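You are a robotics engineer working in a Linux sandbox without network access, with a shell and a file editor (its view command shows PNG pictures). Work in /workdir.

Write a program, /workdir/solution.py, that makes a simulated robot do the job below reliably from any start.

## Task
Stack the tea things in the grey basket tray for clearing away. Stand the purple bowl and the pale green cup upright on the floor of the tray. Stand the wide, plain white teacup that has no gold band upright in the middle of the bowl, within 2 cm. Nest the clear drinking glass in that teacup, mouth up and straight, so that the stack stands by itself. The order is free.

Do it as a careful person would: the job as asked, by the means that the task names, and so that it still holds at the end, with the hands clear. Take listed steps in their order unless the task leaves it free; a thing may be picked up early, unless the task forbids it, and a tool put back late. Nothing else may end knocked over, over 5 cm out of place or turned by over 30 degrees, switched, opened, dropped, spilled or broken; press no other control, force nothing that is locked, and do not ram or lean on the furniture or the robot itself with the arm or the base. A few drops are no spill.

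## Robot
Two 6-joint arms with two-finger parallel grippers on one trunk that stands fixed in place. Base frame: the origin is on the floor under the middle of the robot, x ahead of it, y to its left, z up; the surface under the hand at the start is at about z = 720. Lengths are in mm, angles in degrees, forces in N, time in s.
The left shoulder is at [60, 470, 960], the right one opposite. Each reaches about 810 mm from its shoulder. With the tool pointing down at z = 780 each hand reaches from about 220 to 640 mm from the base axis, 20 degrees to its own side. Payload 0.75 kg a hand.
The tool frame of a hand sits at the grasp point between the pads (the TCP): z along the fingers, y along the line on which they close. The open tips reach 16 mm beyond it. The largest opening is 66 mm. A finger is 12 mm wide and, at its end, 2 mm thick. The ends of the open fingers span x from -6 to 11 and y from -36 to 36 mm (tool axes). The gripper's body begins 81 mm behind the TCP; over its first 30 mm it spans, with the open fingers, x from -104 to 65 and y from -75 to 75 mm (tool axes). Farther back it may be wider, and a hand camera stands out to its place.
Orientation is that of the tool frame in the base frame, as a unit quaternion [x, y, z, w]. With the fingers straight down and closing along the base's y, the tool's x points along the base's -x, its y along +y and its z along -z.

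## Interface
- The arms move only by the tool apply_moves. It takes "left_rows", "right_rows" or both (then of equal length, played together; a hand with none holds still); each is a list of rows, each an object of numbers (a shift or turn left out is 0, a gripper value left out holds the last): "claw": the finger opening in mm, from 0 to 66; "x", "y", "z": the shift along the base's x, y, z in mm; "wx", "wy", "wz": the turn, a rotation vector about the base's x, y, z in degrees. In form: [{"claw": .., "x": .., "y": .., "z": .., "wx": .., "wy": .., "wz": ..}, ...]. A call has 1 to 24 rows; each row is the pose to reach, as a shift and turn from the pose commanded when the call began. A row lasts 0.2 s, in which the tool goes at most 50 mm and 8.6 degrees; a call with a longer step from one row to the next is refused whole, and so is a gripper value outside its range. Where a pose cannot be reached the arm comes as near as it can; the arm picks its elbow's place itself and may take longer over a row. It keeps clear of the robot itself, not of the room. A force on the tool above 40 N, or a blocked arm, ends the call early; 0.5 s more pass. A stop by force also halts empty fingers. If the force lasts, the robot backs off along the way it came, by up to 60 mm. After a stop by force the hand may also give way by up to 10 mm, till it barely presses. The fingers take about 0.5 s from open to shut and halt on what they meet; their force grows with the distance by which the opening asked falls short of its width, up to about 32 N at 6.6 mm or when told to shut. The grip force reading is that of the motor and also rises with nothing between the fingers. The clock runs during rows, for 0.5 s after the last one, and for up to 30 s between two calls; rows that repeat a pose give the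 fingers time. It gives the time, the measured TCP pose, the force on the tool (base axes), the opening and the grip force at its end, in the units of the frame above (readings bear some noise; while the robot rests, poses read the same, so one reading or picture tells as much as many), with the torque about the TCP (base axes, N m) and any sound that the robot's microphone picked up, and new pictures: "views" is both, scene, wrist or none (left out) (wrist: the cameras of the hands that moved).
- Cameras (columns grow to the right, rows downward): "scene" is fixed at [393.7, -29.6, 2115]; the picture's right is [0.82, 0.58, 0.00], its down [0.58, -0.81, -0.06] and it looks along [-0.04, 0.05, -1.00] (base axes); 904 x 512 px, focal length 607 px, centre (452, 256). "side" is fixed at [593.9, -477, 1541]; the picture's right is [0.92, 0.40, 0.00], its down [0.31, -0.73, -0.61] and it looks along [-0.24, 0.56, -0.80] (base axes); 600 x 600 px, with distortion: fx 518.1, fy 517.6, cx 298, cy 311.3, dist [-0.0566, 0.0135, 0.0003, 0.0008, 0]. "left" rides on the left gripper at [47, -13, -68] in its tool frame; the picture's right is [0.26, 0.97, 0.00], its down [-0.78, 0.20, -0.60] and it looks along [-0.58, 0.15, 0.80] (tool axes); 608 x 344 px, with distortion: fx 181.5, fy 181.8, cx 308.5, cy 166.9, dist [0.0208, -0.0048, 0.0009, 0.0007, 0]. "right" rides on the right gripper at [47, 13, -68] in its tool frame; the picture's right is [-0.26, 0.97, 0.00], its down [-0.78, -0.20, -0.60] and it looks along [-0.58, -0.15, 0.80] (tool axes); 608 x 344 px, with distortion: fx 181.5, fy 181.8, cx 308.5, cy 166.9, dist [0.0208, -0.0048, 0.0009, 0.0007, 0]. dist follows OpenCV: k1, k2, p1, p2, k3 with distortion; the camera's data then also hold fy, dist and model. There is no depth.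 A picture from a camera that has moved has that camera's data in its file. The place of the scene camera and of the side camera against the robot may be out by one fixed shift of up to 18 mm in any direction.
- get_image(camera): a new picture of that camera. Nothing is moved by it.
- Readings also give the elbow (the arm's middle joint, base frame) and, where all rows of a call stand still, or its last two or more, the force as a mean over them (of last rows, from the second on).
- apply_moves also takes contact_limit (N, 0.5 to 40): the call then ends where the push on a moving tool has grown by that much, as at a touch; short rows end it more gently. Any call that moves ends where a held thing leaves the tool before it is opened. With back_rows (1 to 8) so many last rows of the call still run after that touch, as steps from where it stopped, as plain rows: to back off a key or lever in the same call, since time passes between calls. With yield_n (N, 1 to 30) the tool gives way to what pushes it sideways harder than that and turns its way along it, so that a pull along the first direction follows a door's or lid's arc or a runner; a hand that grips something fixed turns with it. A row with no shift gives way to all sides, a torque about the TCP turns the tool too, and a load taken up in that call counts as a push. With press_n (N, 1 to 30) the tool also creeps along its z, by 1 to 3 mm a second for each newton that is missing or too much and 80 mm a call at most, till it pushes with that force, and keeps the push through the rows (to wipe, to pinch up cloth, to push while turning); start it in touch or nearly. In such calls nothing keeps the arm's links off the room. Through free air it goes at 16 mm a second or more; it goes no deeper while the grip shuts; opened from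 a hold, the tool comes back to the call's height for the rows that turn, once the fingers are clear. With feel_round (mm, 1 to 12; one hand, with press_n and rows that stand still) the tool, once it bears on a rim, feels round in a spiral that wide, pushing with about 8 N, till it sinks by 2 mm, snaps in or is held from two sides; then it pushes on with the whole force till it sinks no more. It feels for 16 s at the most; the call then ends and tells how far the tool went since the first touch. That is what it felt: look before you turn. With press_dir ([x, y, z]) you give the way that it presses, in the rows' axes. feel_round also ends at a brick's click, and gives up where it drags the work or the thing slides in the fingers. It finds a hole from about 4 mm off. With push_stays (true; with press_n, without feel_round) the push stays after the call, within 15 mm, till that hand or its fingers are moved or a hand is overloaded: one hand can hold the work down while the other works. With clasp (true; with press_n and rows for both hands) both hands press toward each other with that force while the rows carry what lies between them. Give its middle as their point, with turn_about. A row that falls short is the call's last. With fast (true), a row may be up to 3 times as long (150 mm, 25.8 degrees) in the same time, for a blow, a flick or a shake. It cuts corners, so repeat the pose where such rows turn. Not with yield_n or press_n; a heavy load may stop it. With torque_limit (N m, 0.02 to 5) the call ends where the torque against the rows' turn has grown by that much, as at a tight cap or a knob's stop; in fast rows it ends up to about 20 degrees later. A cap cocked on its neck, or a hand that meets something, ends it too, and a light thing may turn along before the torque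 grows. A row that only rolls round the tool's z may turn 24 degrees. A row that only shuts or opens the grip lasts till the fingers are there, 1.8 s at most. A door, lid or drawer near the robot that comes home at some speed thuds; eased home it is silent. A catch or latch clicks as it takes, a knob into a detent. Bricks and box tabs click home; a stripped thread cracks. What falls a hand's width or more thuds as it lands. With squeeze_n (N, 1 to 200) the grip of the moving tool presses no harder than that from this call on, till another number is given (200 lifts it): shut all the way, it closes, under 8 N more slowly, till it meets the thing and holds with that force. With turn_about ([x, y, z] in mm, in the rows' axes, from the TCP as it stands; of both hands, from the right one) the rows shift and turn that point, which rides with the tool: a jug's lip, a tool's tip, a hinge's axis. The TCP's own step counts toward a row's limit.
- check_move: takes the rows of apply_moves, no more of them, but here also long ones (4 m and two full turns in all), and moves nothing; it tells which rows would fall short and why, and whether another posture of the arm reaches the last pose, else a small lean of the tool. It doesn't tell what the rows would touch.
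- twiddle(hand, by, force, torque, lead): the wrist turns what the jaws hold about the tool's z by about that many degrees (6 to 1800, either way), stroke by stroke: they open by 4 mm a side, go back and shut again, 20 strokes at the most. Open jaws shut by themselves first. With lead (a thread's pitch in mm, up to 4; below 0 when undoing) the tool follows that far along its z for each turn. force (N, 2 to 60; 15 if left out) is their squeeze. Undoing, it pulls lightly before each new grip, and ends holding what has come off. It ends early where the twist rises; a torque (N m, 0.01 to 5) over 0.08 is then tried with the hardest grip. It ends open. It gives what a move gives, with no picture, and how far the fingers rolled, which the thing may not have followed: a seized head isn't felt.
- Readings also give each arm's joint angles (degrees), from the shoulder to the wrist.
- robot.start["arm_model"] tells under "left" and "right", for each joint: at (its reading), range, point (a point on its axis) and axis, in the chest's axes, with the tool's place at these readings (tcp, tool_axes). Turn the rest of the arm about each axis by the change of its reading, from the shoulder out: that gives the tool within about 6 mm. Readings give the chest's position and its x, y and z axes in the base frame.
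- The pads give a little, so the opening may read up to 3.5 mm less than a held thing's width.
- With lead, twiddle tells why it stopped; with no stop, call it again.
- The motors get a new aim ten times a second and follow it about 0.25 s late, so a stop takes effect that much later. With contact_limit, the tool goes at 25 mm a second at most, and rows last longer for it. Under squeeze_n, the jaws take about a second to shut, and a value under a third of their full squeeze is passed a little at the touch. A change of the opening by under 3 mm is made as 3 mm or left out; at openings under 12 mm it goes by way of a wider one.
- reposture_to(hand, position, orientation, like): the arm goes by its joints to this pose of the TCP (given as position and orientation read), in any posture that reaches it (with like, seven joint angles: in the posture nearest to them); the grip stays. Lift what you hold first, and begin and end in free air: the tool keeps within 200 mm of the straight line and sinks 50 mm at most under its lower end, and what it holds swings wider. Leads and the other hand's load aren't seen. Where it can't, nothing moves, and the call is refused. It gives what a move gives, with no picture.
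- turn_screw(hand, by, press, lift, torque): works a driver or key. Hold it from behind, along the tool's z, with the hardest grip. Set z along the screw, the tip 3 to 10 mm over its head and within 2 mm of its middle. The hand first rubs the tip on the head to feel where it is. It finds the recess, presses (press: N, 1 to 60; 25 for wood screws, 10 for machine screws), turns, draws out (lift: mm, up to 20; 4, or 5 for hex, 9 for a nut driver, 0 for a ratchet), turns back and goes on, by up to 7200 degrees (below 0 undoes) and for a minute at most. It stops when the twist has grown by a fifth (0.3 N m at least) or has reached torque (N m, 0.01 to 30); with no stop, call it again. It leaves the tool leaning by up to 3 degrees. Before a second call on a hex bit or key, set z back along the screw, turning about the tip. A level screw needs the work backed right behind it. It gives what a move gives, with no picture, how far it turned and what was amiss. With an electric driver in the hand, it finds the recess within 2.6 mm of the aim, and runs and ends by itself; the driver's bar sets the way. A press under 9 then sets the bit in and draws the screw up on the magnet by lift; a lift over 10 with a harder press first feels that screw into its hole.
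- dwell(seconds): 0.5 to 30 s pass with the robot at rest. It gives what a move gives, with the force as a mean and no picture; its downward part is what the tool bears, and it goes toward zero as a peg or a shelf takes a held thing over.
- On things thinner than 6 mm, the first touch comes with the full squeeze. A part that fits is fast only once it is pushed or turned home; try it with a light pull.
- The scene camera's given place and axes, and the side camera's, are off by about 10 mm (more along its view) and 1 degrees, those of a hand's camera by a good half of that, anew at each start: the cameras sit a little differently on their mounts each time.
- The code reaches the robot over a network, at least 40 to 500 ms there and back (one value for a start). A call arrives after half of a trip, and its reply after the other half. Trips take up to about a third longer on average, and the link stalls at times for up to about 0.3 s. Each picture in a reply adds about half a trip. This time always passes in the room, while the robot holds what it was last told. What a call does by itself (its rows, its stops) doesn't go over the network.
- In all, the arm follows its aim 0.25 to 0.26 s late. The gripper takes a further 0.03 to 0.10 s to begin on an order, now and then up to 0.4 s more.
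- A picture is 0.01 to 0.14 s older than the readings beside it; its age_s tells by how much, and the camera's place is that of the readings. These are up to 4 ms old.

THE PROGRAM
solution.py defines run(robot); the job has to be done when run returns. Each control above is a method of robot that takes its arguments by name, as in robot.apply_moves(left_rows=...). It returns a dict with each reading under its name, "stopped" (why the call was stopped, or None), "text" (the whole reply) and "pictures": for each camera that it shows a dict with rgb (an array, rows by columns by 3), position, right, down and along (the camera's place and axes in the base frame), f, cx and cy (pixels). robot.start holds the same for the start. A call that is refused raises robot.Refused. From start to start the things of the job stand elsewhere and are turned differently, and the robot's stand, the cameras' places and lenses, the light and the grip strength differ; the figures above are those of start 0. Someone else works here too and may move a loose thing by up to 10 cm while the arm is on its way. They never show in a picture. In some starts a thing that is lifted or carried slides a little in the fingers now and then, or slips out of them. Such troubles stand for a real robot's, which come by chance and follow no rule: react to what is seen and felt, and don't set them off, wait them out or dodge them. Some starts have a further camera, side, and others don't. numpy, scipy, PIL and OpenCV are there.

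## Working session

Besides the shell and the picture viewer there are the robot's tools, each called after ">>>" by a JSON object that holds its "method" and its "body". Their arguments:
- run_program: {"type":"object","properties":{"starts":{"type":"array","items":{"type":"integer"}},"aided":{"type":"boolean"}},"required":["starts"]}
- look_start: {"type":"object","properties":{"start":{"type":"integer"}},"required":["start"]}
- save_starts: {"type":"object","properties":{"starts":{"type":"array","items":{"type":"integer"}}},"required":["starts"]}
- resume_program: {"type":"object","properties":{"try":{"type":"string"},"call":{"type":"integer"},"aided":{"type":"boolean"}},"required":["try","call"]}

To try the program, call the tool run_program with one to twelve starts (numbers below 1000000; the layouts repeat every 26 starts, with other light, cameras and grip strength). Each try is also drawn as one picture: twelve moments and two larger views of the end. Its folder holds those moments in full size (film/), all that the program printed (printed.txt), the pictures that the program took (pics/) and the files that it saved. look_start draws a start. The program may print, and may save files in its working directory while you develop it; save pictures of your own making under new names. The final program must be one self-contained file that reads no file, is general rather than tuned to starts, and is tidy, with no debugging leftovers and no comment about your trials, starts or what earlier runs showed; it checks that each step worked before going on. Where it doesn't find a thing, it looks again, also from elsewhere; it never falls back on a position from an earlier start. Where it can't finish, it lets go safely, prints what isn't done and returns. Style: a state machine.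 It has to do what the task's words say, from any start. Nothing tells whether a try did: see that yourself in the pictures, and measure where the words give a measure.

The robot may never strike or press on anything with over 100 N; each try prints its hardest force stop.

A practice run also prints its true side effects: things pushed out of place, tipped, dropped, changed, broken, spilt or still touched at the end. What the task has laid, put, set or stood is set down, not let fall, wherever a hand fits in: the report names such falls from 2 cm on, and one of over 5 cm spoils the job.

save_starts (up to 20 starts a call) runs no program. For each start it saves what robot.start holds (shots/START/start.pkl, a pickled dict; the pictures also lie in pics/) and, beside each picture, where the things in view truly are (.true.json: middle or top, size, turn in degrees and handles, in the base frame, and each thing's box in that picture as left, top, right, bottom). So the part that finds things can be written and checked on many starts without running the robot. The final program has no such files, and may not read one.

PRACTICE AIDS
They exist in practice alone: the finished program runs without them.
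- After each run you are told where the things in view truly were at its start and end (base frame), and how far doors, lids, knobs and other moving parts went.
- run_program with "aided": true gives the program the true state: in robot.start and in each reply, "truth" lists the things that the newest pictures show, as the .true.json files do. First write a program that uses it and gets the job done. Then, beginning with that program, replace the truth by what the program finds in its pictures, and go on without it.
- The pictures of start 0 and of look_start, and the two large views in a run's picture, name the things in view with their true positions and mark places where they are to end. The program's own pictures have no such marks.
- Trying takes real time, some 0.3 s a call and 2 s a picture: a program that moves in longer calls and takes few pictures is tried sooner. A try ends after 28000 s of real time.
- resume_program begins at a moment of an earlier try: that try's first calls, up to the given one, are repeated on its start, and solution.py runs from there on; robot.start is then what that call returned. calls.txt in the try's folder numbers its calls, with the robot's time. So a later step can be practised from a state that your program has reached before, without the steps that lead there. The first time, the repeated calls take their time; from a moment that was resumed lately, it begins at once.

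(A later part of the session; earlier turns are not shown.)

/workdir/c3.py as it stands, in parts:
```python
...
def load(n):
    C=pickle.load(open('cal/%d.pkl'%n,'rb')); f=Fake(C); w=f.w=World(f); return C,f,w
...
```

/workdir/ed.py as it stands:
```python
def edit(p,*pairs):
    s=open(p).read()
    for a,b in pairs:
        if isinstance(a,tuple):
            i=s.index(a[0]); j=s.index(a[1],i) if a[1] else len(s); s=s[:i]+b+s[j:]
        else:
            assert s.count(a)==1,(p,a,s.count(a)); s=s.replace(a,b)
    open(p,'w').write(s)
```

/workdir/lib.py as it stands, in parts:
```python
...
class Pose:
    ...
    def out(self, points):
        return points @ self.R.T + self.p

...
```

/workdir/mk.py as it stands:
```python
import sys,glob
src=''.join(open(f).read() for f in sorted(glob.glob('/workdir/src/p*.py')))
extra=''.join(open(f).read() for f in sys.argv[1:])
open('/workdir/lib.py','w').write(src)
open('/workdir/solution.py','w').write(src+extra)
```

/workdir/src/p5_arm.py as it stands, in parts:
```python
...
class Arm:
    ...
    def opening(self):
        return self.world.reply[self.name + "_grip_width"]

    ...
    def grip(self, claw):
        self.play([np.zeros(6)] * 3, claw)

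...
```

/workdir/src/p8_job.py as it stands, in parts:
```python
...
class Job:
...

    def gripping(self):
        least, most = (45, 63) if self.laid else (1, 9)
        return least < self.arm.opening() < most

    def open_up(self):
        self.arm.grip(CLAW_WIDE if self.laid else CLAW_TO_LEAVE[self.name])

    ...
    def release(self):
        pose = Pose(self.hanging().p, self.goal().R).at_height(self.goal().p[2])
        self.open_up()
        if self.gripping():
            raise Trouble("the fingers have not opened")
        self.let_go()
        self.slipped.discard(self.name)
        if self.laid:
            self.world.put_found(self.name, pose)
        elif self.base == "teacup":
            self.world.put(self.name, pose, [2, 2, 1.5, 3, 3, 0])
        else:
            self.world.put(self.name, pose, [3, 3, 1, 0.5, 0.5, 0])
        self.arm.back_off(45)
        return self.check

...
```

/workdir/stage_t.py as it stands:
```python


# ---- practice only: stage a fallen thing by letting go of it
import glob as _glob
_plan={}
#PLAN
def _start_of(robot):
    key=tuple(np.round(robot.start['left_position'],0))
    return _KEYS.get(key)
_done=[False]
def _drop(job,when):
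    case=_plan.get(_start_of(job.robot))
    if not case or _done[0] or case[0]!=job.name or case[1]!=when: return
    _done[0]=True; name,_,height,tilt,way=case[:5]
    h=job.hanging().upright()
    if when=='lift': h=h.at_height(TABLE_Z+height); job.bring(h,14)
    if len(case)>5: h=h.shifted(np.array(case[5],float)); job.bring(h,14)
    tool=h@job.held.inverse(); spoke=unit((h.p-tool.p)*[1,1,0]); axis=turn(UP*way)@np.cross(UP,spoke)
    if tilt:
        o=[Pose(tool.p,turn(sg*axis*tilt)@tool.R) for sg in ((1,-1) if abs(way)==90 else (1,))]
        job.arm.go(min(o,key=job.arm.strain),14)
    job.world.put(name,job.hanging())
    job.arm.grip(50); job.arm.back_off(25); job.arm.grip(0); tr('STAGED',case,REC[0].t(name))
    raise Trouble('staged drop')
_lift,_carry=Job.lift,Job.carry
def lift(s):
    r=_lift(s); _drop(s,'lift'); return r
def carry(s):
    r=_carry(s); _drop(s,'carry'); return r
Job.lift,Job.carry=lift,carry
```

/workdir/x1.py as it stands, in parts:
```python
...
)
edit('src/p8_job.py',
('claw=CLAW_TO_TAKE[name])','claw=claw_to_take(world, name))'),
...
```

```bash
cd /workdir && python3 rep.py 039; python3 posture.py 039; awk '$1>=125' runs/039_start999331/trace.txt | grep -v "fit#" | cut -c1-200 | head -120
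```

```text
039_start128 cal 10 0.77 low b 1.00 c 0.80 t 1.00 g 0.68 | axis 11 box 8 glass 1 tilt [0, 0, 0, 1] []
039_start129 cal 10 0.95 low b 0.99 c 0.79 t 0.96 g 0.60 | axis 5 box 13 glass 1 tilt [0, 0, 0, 2] []
039_start130 cal 10 0.94 low b 0.99 c 0.88 t 0.97 g 0.67 | axis 6 box 8 glass 1 tilt [0, 0, 0, 0] []
039_start131 cal 10 0.91 low b 1.00 c 0.82 t 0.99 g 0.71 | axis 7 box 8 glass 1 tilt [0, 0, 0, 0] []
039_start132 cal 10 0.93 low b 0.99 c 0.82 t 0.97 g 0.71 | axis 9 box 7 glass 1 tilt [0, 0, 0, 1] []
039_start133 cal 10 0.85 low b 1.00 c 0.85 t 0.97 g 0.59 | axis 7 box 8 glass 0 tilt [0, 0, 0, 1] []
039_start134 cal 10 0.95 low b 1.00 c 0.85 t 1.00 g 0.62 | axis 9 box 12 glass 1 tilt [0, 0, 0, 2] []
039_start135 cal 10 0.94 low b 1.00 c 0.86 t 1.00 g 0.58 | axis 9 box 9 glass 1 tilt [0, 0, 0, 0] []
039_start136 cal 10 0.89 low b 0.87 c 0.83 t 1.00 g 0.61 | axis 7 box 8 glass 3 tilt [0, 0, 0, 4] []
039_start137 cal 10 0.94 low b 0.91 c 0.86 t 0.96 g 0.59 | axis 9 box 7 glass 1 tilt [0, 0, 0, 1] []
039_start138 cal 10 0.90 low b 1.00 c 0.81 t 0.87 g 0.53 | axis 7 box 10 glass 1 tilt [0, 0, 0, 1] []
039_start999331 cal 10 0.94 low b 0.94 c 0.84 t 0.95 g 0.60 | axis 8 box 12 glass 1 tilt [0, 0, 0, 1] ['lift/glass moved 98']
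[[-175. -104.    0.    2. -175. -105. -175.]
 [ 175.   70.    0.  178.  175.  126.  175.]]
runs/039_start128 154 elbow [124.7 127.5 129.7] wrist [32.3 32.5 32.9] step [29.6 29.7] [6. 6.]
runs/039_start129 154 elbow [125.1 125.4 126.1] wrist [32.  32.1 32.8] step [29.8 30.4] [6. 6.]
runs/039_start130 152 elbow [123.9 126.  126.8] wrist [29.5 29.5 30. ] step [30.  30.8] [6. 6.]
runs/039_start131 155 elbow [124.  125.9 128.2] wrist [30.1 30.1 30.4] step [29.9 30.8] [5.9 6. ]
runs/039_start132 158 elbow [124.8 126.4 128.7] wrist [29.8 30.3 30.3] step [29.9 30.9] [5.9 5.9]
runs/039_start133 155 elbow [122.5 123.3 124.4] wrist [47.9 48.3 48.6] step [29.7 29.9] [5.9 5.9]
runs/039_start134 157 elbow [122.4 123.  125.5] wrist [37.  37.2 37.3] step [29.9 29.9] [5.9 5.9]
runs/039_start135 160 elbow [122.7 123.3 123.5] wrist [44.3 44.6 44.7] step [30.9 33.5] [5.9 5.9]
runs/039_start136 154 elbow [125.  125.9 126.5] wrist [33.6 33.7 34. ] step [29.8 31.1] [5.9 5.9]
runs/039_start137 163 elbow [123.8 124.5 124.8] wrist [37.3 37.4 37.6] step [29.5 29.7] [6. 6.]
runs/039_start138 156 elbow [122.9 123.1 123.3] wrist [48.6 48.8 49. ] step [29.8 30.1] [5.9 6. ]
runs/039_start999331 233 elbow [127.8 128.4 128.9] wrist [24.5 26.6 32. ] step [33.5 34.3] [5.9 5.9]
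125  at glass [ 321.4 -239.8  720.    -0.     0.    -0. ] TRUE [ 320. -240.  720.] tilt 0 yaw -90.0
126   move right [ 323.8 -202.3  870.4] v 20 err [-0.2 -0.6 -0.1 -0.3  0.3 -0.1] F [2.3 1.5 5.2] w 29.8 elb 108 j6 50 
127  at glass [ 321.3 -239.9  719.9   -0.     0.    -0. ] TRUE [ 320. -240.  720.] tilt 0 yaw -90.0
128   move right [ 323.8 -204.6  843.5] v 20 err [ 0.3  0.1 -0.3 -0.   0.1 -0.2] F [0.8 1.7 6.5] w 29.8 elb 110 j6 51 
129  at glass [ 321.1 -239.5  719.9   -0.     0.    -0. ] TRUE [ 320. -240.  720.] tilt 0 yaw -90.0
129 == take glass cpu 23
130   move right [ 323.6 -207.2  805.6] v 8 err [-0.5 -0.1 -0.4 -0.1  0.   0. ] F [1.1 2.9 5.6] w 29.8 elb 112 j6 51 
131  at glass [ 320.5 -239.9  719.9   -0.1    0.    -0. ] TRUE [ 320. -240.  720.] tilt 0 yaw -90.0
132  w 4.0 TRUE [ 320. -239.  720.] tilt 1 yaw -91.0
132 == lift glass cpu 23
133   move right [ 322.5 -208.3  829.7] v 7 err [ 1.3  0.7 -0.1  0.2 -0.1 -0.2] F [ -1.2   1.3 -10.1] w 9.2 elb 111 j6 51 
133 !! TROUBLE lift the drinking glass has left the fingers
133 == recover glass cpu 23
134   move right [ 324.  -204.1  874.5] v 8 err [-1.   1.1 -0.9  0.1 -0.1  0.3] F [  1.6  -0.7 -10.6] w 4.0 elb 108 j6 50 
134 == retrace glass cpu 23
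135   move right [ 322.9 -202.9  885. ] v 20 err [ 0.1 -0.2  0.7 -0.  -0.  -0. ] F [  0.9   1.3 -11.5] w 4.0 elb 107 j6 50 
136   move right [ 327.7 -240.2  922.2] v 30 err [ 0.6  0.2  1.4  0.3 -0.4  0.1] F [-0.6  0.6 -8.2] w 51.5 elb 103 j6 37 
139   move right [ 346.5 -287.1  936.4] v 30 err [-0.3  1.3  1.4  0.4 -0.2  0.4] F [10.7  7.5  1.4] w 51.5 elb 115 j6 -57 
140 == choose glass cpu 23
142   move right [ 270. -450. 1040.] v 30 err [ 0.2  1.3 -0.3  0.3 -0.4 -0. ] F [ 2.5  1.1 -8.6] w 51.5 elb 121 j6 7 
144   guess glass [ 372.5 -460.   720.     0.     0.     0. ] -> 0.19 [ 372.6 -459.7  719.9   -0.7    1.7   -0. ]
144   guess glass [ 297.1 -207.6  747.2  -63.2  -56.9    0. ] -> 0.78 [ 294.8 -205.5  746.7  -61.6  -58.4    1.5]
144  locate glass 4 True [ 294.8 -205.5  746.7  -61.6  -58.4    1.5] TRUE [ 256. -166.  695.] tilt 84 yaw -131.0
144 == plan glass cpu 27
144  grip right [ 0.4 -0.5 28.3] laid pitch -75
144 == approach glass cpu 28
146   move right [ 275.4 -185.1  895. ] v 30 err [-0.1 -0.7  0.7 -0.2 -0.1 -0. ] F [-7.9 -8.9  1.5] w 65.5 elb 115 j6 -102 
147  at glass [ 294.8 -205.9  746.6  -61.2  -58.9    1.9] TRUE [ 256. -166.  695.] tilt 84 yaw -131.0
148   move right [ 290.7 -201.6  810.8] v 20 err [-0.7 -0.7 -2.  -0.1  0.3  0.1] F [1.7 1.9 5.5] w 65.5 elb 119 j6 -115 
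149  at glass [ 293.4 -205.4  746.   -61.   -58.7    1.9] TRUE [ 256. -166.  695.] tilt 84 yaw -131.0
150   move right [ 283.  -194.6  785. ] v 20 err [-1.3 -0.2  0.2 -0.3  0.1 -0.2] F [2.8 0.6 6. ] w 65.5 elb 120 j6 -116 
151  at glass [ 292.4 -205.6  744.9  -60.5  -58.1    1.8] TRUE [ 256. -166.  695.] tilt 84 yaw -131.0
151 == take glass cpu 29
152   move right [ 272.9 -185.3  748.6] v 8 err [ 1.5  1.5  0.7  0.1 -0.3  0. ] F [-5.5 -7.1  6.6] w 65.5 elb 120 j6 -121 
153  at glass [ 290.8 -202.2  744.7  -60.5  -58.     1.8] TRUE [ 256. -166.  695.] tilt 84 yaw -131.0
154   move right [ 271.4 -181.9  748.4] v 8 err [ 0.  -2.  -1.3  0.1  0.1 -0.1] F [2.7 1.  4. ] w 65.5 elb 120 j6 -122 
155  w 54.8 TRUE [ 255. -167.  695.] tilt 85 yaw -131.0
155 == lift glass cpu 29
156   move right [ 271.  -183.5  772.1] v 7 err [-0.7 -0.9 -1.4 -0.3  0.3  0.2] F [  6.7   6.1 -12.5] w 54.8 elb 120 j6 -118 
156 == turn_round glass cpu 29
157   move right [ 270.2 -184.4  858.7] v 14 err [ 1.7  1.6  1.6  0.2 -0.2 -0.2] F [ -0.5  -0.3 -11.1] w 54.8 elb 118 j6 -107 
160   move right [ 320.3 -239.5  858.1] v 14 err [-0.5 -1.6 -1.3  0.   0.3 -0.2] F [-7.2 -8.4 -1.4] w 54.8 elb 115 j6 124 
161   move right [ 320.3 -239.5  762.3] v 10 err [-1.1 -0.7 -0.4 -0.3  0.2 -0. ] F [-3.8 -5.6  3.7] w 54.8 elb 117 j6 133 
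161 == set_down glass cpu 29
162   move right [ 320.3 -239.5  745.3] v 4 err [ 1.6  2.4  2.3  0.3 -0.6 -0.1] F [-5.1 -5.5  7. ] w 54.8 elb 117 j6 135 
163   move right [ 320.3 -239.5  740.3] v 4 err [ 1.7  2.4  5.4  0.3 -0.6  0.1] F [-7.4 -1.4 20. ] w 54.5 elb 117 j6 135 
163  w 54.5 TRUE [ 334. -257.  695.] tilt 85 yaw 37.0
163 == release glass cpu 29
165   move right [ 313.3 -224.4  788. ] v 8 err [-1.5 -2.6 -5.8 -0.2  0.4  0.2] F [ 0.2 -1.4 -9.9] w 66.0 elb 116 j6 132 
165  w 66.0 TRUE [ 331. -258.  696.] tilt 84 yaw 38.0
165 == check glass cpu 29
166  at glass [ 305.8 -212.1  746.2   72.7   42.9  168.6] TRUE [ 331. -258.  696.] tilt 84 yaw 38.0
166 == choose glass cpu 29
167   move right [ 311.7 -227.2  885. ] v 20 err [-0.5 -0.3  0.2 -0.1 -0.1 -0.2] F [  0.3  -0.3 -10.5] w 66.0 elb 112 j6 125 
168   move right [ 270. -450. 1040.] v 30 err [ 0.5 -0.7  1.  -0.3 -0.1  0.3] F [ 2.   1.7 -8.3] w 66.0 elb 121 j6 7 
170 == plan glass cpu 29
170  grip right [32.7  6.7 98.7]  pitch 32
170 == approach glass cpu 30
172   move right [ 330.  -310.3  895. ] v 30 err [-0.3 -0.4 -1.3 -0.1  0.1  0.3] F [-12.3  -1.7   1.4] w 30.0 elb 112 j6 -110 
173  at glass [ 303.5 -214.4  745.5   72.5   42.7  168.5] TRUE [ 331. -258.  696.] tilt 84 yaw 38.0
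174   move right [ 363.9 -350.4  810.4] v 20 err [ 0.1  0.6  0.1 -0.2 -0.2  0. ] F [-11.3   1.    5.7] w 30.0 elb 104 j6 -118 
175  at glass [ 304.3 -214.   745.4   72.7   42.9  168.5] TRUE [ 331. -258.  696.] tilt 84 yaw 38.0
176   move right [ 349.9 -334.2  794. ] v 20 err [-1.8 -0.6 -0.9  0.2  0.4 -0.1] F [ 4.  -1.2  3.9] w 30.0 elb 108 j6 -120 
177  at glass [ 304.3 -213.7  745.3   72.8   42.8  168.5] TRUE [ 331. -258.  696.] tilt 84 yaw 38.0
177 == take glass cpu 30
178   move right [ 328.6 -311.6  771.7] v 8 err [-0.2  0.4  0.3  0.1  0.  -0. ] F [ 4.1 -1.   5.1] w 30.0 elb 111 j6 -122 
179  at glass [ 304.6 -212.8  745.1   72.8   42.5  168.3] TRUE [ 331. -258.  696.] tilt 84 yaw 38.0
180  w 6.5 TRUE [ 330. -257.  696.] tilt 83 yaw 42.0
180 == lift glass cpu 31
181   move right [ 328.3 -310.4  797.2] v 7 err [-0.8 -0.7 -2.1 -0.6  0.4  0.2] F [ 10.2   1.2 -10. ] w 4.2 elb 112 j6 -119 
182  held glass [-6.  18.3 -4.2  8.   2.1 -2. ] [ 294.7 -215.4  749.7   63.3   43.7  169.4] TRUE [ 321. -259.  694.] tilt 73 yaw 56.0
182 == carry glass cpu 31
184   move right [ 259.9 -213.1  895. ] v 14 err [-0.4  1.6 -0.   0.3  0.1 -0.1] F [ -4.5 -12.3  -3.2] w 4.0 elb 109 j6 -24 
185  held glass [ 1.2  4.7 -0.5  3.7 -0.7  2.1] [ 292.6 -218.   789.4   -3.2    1.4  171.3] TRUE [ 293. -218.  785.] tilt 6 yaw 81.0
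186   move right [ 285.4 -235.7  894.9] v 18 err [ 0.  -1.8 -1.3 -0.6  0.2  0.1] F [ 7.6 12.3 -3.1] w 4.0 elb 112 j6 -23 
186 == lower glass cpu 31
187   move right [ 285.4 -235.7  900.3] v 10 err [ 1.3  1.1  0.5  0.3 -0.1 -0.1] F [  0.1   0.4 -10.6] w 4.0 elb 111 j6 -24 
188  held glass [ 0.2  5.  -0.7  2.4  0.5 -0.7] [ 320.4 -243.   795.1   -2.1    0.1  164.2] TRUE [ 320. -242.  792.] tilt 3 yaw 75.0
189   move right [ 286.5 -235.9  860.7] v 10 err [-1.7 -0.4  0.7 -0.1  0.2 -0.1] F [0.5 3.1 4.5] w 4.0 elb 116 j6 -23 
190  held glass [-1.7  3.8 -0.   1.9  0.7 -0.2] [ 319.  -244.8  755.3   -2.2    0.   164.7] TRUE [ 319. -243.  752.] tilt 2 yaw 74.0
191   move right [ 286.3 -235.7  838.1] v 10 err [-0.9 -0.6  0.5 -0.2 -0.1 -0. ] F [-0.1  2.4  4.6] w 4.0 elb 118 j6 -22 
192  held glass [ 0. -0.  0. -0. -0. -0.] [ 319.7 -240.7  732.4   -0.1   -0.1  165. ] TRUE [ 319. -241.  730.] tilt 1 yaw 75.0
192 == set_down glass cpu 32
193   move right [ 286.3 -235.7  821.1] v 4 err [ 1.5  0.9  7.5  0.5 -0.5  0.1] F [-5.  -2.5 23.2] w 4.0 elb 119 j6 -22 
193  w 4.0 TRUE [ 321. -240.  720.] tilt 0 yaw 75.0
193 == release glass cpu 32
195   move right [ 282.6 -223.1  871.7] v 8 err [ 0.7  1.1 -7.1  0.1 -0.2  0.3] F [ 1.5 -0.1 -9.1] w 30.0 elb 115 j6 -22 
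195  w 30.0 TRUE [ 321. -240.  720.] tilt 0 yaw 75.0
195 == check glass cpu 32
196  at glass [ 322.5 -239.5  719.7   -0.1   -0.   165. ] TRUE [ 321. -240.  720.] tilt 0 yaw 75.0
196 == choose glass cpu 33
197   move right [ 283.3 -222.   885. ] v 20 err [-0.1  0.1  0.9  0.1 -0.  -0. ] F [ 0.1  0.1 -9. ] w 30.0 elb 114 j6 -24 
199   move right [ 270. -450. 1040.] v 30 err [ 1.4  0.2  1.2 -0.2 -0.4  0. ] F [ 2.7  1.8 -7.2] w 30.0 elb 120 j6 7 
201 == plan glass cpu 33
201  grip right [-24.5 -21.1  85.7]  pitch 0
201 == approach glass cpu 33
202   move right [ 351.7 -225.7  895.8] v 30 err [-0.8  1.9  0.5  0.4  0.1 -0.1] F [-6.2 -5.7  2.2] w 30.0 elb 104 j6 101 
203  at glass [ 322.5 -240.4  720.1   -0.1    0.   165. ] TRUE [ 321. -240.  720.] tilt 0 yaw 75.0
204   move right [ 356.1 -223.4  870.6] v 20 err [-0.3 -1.5 -0.9 -0.3  0.2 -0. ] F [1.  2.3 5.5] w 30.0 elb 105 j6 101 
205  at glass [ 322.4 -241.1  720.1   -0.2    0.1  165. ] TRUE [ 321. -240.  720.] tilt 0 yaw 75.0
206   move right [ 354.2 -225.2  843.6] v 20 err [ 0.5 -1.1  0.  -0.  -0.2 -0.1] F [1.8 2.1 5.9] w 30.0 elb 107 j6 101 
207  at glass [ 322.5 -241.   720.1   -0.2    0.1  165. ] TRUE [ 321. -240.  720.] tilt 0 yaw 75.0
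207 == take glass cpu 34
208   move right [ 351.7 -226.6  805.7] v 8 err [-0.2  1.3 -0.3 -0.1  0.1  0.3] F [2.2 1.8 6.3] w 30.0 elb 109 j6 100 
209  at glass [ 322.5 -241.   720.1   -0.2    0.1  165. ] TRUE [ 321. -240.  720.] tilt 0 yaw 75.0
210  w 2.8 TRUE [ 322. -237.  719.] tilt 2 yaw 71.0
210 == lift glass cpu 34
211   move right [ 350.2 -224.8  830.1] v 7 err [ 0.2  0.3 -1.2 -0.1  0.2 -0. ] F [  0.   -0.2 -11.6] w 2.8 elb 108 j6 101 
212  held glass [ 2.5  3.1 -1.   2.5 -1.7 -0.5] [ 317.4 -241.7  742.7   -2.4    2.8  164.7] TRUE [ 321. -237.  743.] tilt 2 yaw 71.0
212 == carry glass cpu 34
213   move right [ 346.2 -228.2  919.2] v 14 err [ 0.9  0.   0.3  0.1 -0.2  0.3] F [  1.1   0.1 -11.2] w 2.8 elb 106 j6 100 
214  held glass [ 0.6 -0.3  0.1  0.  -0.1 -0.3] [ 318.2 -241.1  831.2    0.2   -0.1  164.7] TRUE [ 319. -239.  831.] tilt 2 yaw 71.0
216   move right [352.7  -6.2 919.1] v 18 err [ 0.1  0.2 -0.6 -0.1  0.5 -0.1] F [-13.8 -21.9  -5.7] w 2.8 elb 51 j6 -46 
217  held glass [-1.4 -0.9  0.7 -1.   0.6  0.6] [382.1  -1.6 830.   -0.7   1.6 -29.5] TRUE [381.   1. 829.] tilt 2 yaw -124.0
217  at teacup [ 384.4   -1.1  727.9    0.2   -0.3 -120. ] TRUE [382.7   1.1 727. ] tilt 0 yaw -117.0
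217 == lower glass cpu 35
218   move right [352.9  -7.1 893.9] v 10 err [-0.6 -0.8 -1.2 -0.5  0.3 -0. ] F [10.4 16.9 -4.4] w 2.8 elb 57 j6 -45 
219  held glass [-0.5 -0.5  1.2 -0.1  0.3 -0.3] [382.6  -3.1 806.7  -0.4   0.6 -30.3] TRUE [381.  -1. 806.] tilt 1 yaw -124.0
220   move right [353.2  -6.8 858.5] v 10 err [-0.1 -0.6 -0.1  0.3 -0.  -0. ] F [1.6 3.  4.1] w 2.5 elb 61 j6 -45 
221  held glass [ 1.6 -4.2 -0.7 -3.5 -1.7  0.9] [383.9  -6.  772.2  -3.6   0.2 -29.1] TRUE [382.  -1. 769.] tilt 4 yaw -125.0
```

View /workdir/runs/039_start999331/film.png

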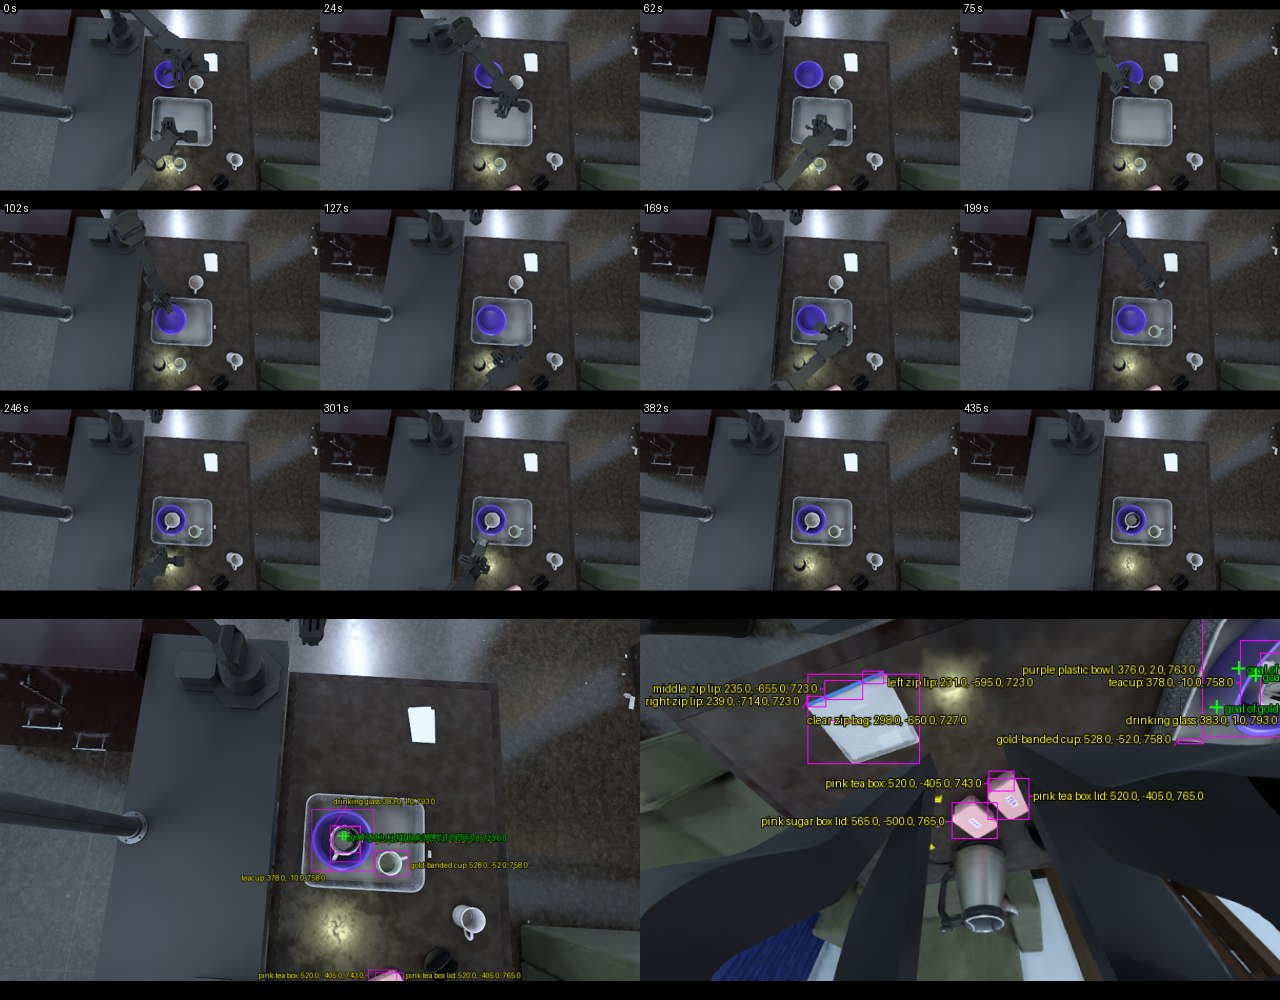

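```bash
cd /workdir && python3 - <<'E'
import pickle,numpy as np,glob
L=pickle.load(open('runs/039_start999331/log.pkl','rb'))
for i in range(131,139):
    n,kw,r=L[i]
    g=[(o['centre'],o['tilt']) for o in r.get('truth',[]) if o['name']=='drinking glass' and 'centre' in o]
    print(i,n,r.get('t'),r.get('right_grip_width'),r.get('right_grasp_force'),r.get('right_position'),r.get('stopped'),r.get('sound'),g)
print(L[136][2]['text'])
print('--- openings while shut, all traced runs')
for d in sorted(glob.glob('runs/0[23]*/log.pkl')):
    try: L=pickle.load(open(d,'rb'))
    except Exception as e: continue
    claw={'left':66,'right':66}; out=[]
    for i,(n,kw,r) in enumerate(L):
        if n=='apply_moves' and not isinstance(r,str):
            for h in claw:
                if h+'_rows' in kw:
                    claw[h]=kw[h+'_rows'][-1].get('claw',claw[h])
                    w=r[h+'_grip_width']
                    if claw[h]==0 and 7<w<45: out.append((i,w,r[h+'_grasp_force']))
    if out: print(d,out)
E
```

```text
131 get_image None None None None None None [([320.0, -240.0, 774.0], 0)]
132 apply_moves 245.7 4.0 29.8 [322.4, -206.2, 807.1] None None [([320.0, -239.0, 774.0], 1)]
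133 apply_moves 247.9 9.2 1.7 [323.0, -205.9, 831.7] None None [([320.0, -230.0, 785.0], 13)]
134 apply_moves 250.7 4.0 29.4 [322.5, -201.2, 875.8] None None [([319.0, -234.0, 834.0], 2)]
135 apply_moves 252.0 4.0 29.9 [322.4, -201.2, 887.9] None None [([319.0, -233.0, 846.0], 2)]
136 apply_moves 254.4 51.5 0.0 [328.2, -238.3, 926.6] None None [([256.0, -166.0, 751.0], 84)]
137 get_image None None None None None None [([256.0, -166.0, 751.0], 84)]
138 apply_moves 258.1 51.5 0.1 [336.2, -262.9, 931.4] None None [([256.0, -166.0, 751.0], 84)]
t: 254.4
left_position: [269.0, 459.0, 1044.7]
left_orientation: [0.007, 1.0, 0.028, -0.001]
left_wrist_force: [5.2, -0.2, -1.4]
left_ft_torque: [0.05, -0.07, -0.01]
left_grip_width: 16.5
left_grasp_force: 0.1
left_joint angles: [6.1, -28.2, 0.0, 119.8, -3.2, 88.9, 5.3]
left_elbow: [-29.1, 479.9, 1252.0]
right_position: [328.2, -238.3, 926.6]
right_orientation: [0.046, 0.991, 0.01, -0.126]
right_wrist_force: [-0.6, 0.6, -8.2]
right_ft_torque: [0.14, -0.44, -0.04]
right_grip_width: 51.5
right_grasp_force: 0.0
right_joint angles: [35.4, 11.1, 0.0, 103.2, 10.1, 76.7, 37.3]
right_elbow: [155.1, -402.9, 1243.1]
right joints allow a turn about the tool's z of: [130.0, -210.0]
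chest position: [-0.1, -0.0, 959.9]
chest axes: [[1.0, 0.0, 0.0], [0.0, 1.0, 0.0], [0.0, 0.0, 1.0]]
--- openings while shut, all traced runs
runs/029_start23/log.pkl [(157, 7.4, 32.9)]
runs/030_start14/log.pkl [(161, 7.1, 20.6)]
runs/030_start20/log.pkl [(148, 7.7, 33.1), (149, 7.5, 33.1), (151, 7.5, 33.0), (152, 7.5, 32.6), (154, 7.5, 33.1), (155, 7.5, 33.2), (157, 7.5, 33.2), (159, 7.5, 33.2), (161, 7.5, 33.0)]
runs/030_start9/log.pkl [(165, 7.9, 33.1)]
runs/033_start30/log.pkl [(133, 14.5, 26.4), (134, 7.8, 26.8), (135, 7.8, 26.7)]
runs/039_start999331/log.pkl [(133, 9.2, 1.7)]
```

```bash
cd /workdir && awk '$1>=126 && $1<=142' runs/033_start30/trace.txt | grep -v "fit#" | cut -c1-200; python3 - <<'E'
import pickle,numpy as np,glob
print('--- low force while shut on something')
for d in sorted(glob.glob('runs/0[123]*/log.pkl')):
    try: L=pickle.load(open(d,'rb'))
    except Exception as e: continue
    claw={'left':66,'right':66}; out=[]
    for i,(n,kw,r) in enumerate(L):
        if n=='apply_moves' and not isinstance(r,str):
            for h in claw:
                if h+'_rows' in kw:
                    claw[h]=kw[h+'_rows'][-1].get('claw',claw[h])
                    w=r[h+'_grip_width']
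                    if claw[h]==0 and w>0.5 and r[h+'_grasp_force']<15: out.append((i,w,r[h+'_grasp_force'],r['stopped']))
                    if r['stopped'] and 'left the tool' in r['stopped']: out.append((i,'LEFT',w,r[h+'_grasp_force'],L[i+1][0],L[i+1][2].get(h+'_grip_width') if not isinstance(L[i+1][2],str) else None))
    if out: print(d,out[:5])
E
```

```text
126  at cup [ 497.3 -260.2  720.3   -1.5   -0.6  -96. ] TRUE [ 495.5 -255.6  720. ] tilt 0 yaw -96.0
127   move right [ 501.8 -225.   835.9] v 20 err [ 0.7 -0.9 -1.3 -0.3  0.3 -0.1] F [2.6 1.8 4.2] w 28.1 elb 75 j6 39 
128  at cup [ 497.7 -259.   720.3   -0.8   -0.8  -96. ] TRUE [ 495.5 -255.6  720. ] tilt 0 yaw -96.0
129   move right [ 502.3 -226.   809.4] v 20 err [-0.6  0.3 -0.6 -0.1  0.1 -0.3] F [0.4 0.7 5.3] w 28.1 elb 77 j6 38 
130  at cup [ 498.  -258.9  720.1   -0.8   -0.9  -96. ] TRUE [ 495.5 -255.6  720. ] tilt 0 yaw -96.0
130 == take cup cpu 15
131   move right [ 502.9 -227.2  771.2] v 8 err [-0.6 -0.1  0.6  0.   0.   0.1] F [2.1 0.8 5.9] w 28.1 elb 78 j6 38 
132  at cup [ 497.9 -258.2  719.9   -0.2   -0.7  -96. ] TRUE [ 495.5 -255.6  720. ] tilt 0 yaw -96.0
133 !! TROUBLE take the fingers have missed the pale green cup
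133 == recover cup cpu 16
134   move right [ 501.8 -225.6  817.1] v 8 err [ 2.3  3.7  1.1  0.5 -0.9 -0. ] F [11.8  6.7 -9.5] w 7.8 elb 77 j6 38 
134 == retrace cup cpu 16
135   move right [ 504.  -221.9  885. ] v 20 err [-2.2 -2.6 -6.9 -1.1  1.2  0.2] F [  0.7   0.3 -11.9] w 7.8 elb 73 j6 38 
136   move right [ 503.7 -260.6  922.2] v 30 err [ 1.7  0.5  5.5  0.3 -0.7 -0. ] F [-21.6  -7.8  -3.5] w 51.9 elb 60 j6 42 
139   move right [ 473.2 -328.3  936.4] v 30 err [ 0.9  1.3  1.3  0.   0.2 -0.4] F [17.   6.   0.2] w 51.9 elb 92 j6 -53 
140 == choose cup cpu 16
141   move right [ 270. -450. 1040.] v 30 err [-2.9 -1.9  0.1  0.1 -0.1  0.4] F [11.   2.4  3.1] w 51.9 elb 121 j6 6 
--- low force while shut on something
runs/013_start3/log.pkl [(100, 'LEFT', 0.0, 26.0, 'apply_moves', 0.0)]
runs/015_start59/log.pkl [(127, 'LEFT', 0.0, 18.8, 'dwell', 0.0)]
runs/015_start60/log.pkl [(97, 'LEFT', 0.0, 20.8, 'dwell', 0.0)]
runs/017_start52/log.pkl [(82, 'LEFT', 0.0, 22.0, 'dwell', 0.0)]
runs/021_start34/log.pkl [(110, 'LEFT', 15.0, 0.1, 'dwell', 15.0)]
runs/027_start2/log.pkl [(161, 'LEFT', 0.0, 16.9, 'dwell', 0.0)]
runs/038_start512927/log.pkl [(84, 'LEFT', 0.0, 25.9, 'dwell', 0.0)]
runs/038_start999331/log.pkl [(135, 'LEFT', 0.0, 21.5, 'dwell', 0.0)]
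runs/039_start999331/log.pkl [(133, 9.2, 1.7, None)]
```

```bash
cd /workdir && grep -n "15" stage_t.py | head -5; python3 - <<'E'
from ed import edit
edit('src/p8_job.py',
('''    def gripping(self):
        least, most = (45, 63) if self.laid else (1, 9)
        return least < self.arm.opening() < most
''','''    def slack(self):
        """Whether the fingers are farther apart than the thing is thick."""
        return self.arm.opening() > (63 if self.laid else 9)

    def gripping(self):
        """Whether anything is in the fingers; if they have gone slack, they are first shut again."""
        if self.slack():
            self.arm.grip(0)
        return self.arm.opening() > 1
'''),
('''        self.open_up()
        if self.gripping():
''','''        self.open_up()
        if not self.slack():
'''))
E
grep -n "gripping\|slack" src/*.py; python3 mk.py devtools.py
```

```text
src/p8_job.py:105:    def slack(self):
src/p8_job.py:109:    def gripping(self):
src/p8_job.py:110:        """Whether anything is in the fingers; if they have gone slack, they are first shut again."""
src/p8_job.py:111:        if self.slack():
src/p8_job.py:133:        if not self.gripping():
src/p8_job.py:251:        if not self.gripping():
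src/p8_job.py:285:        if not self.gripping():
src/p8_job.py:294:        if not self.slack():
src/p8_job.py:319:        if self.held is not None and self.gripping():
```

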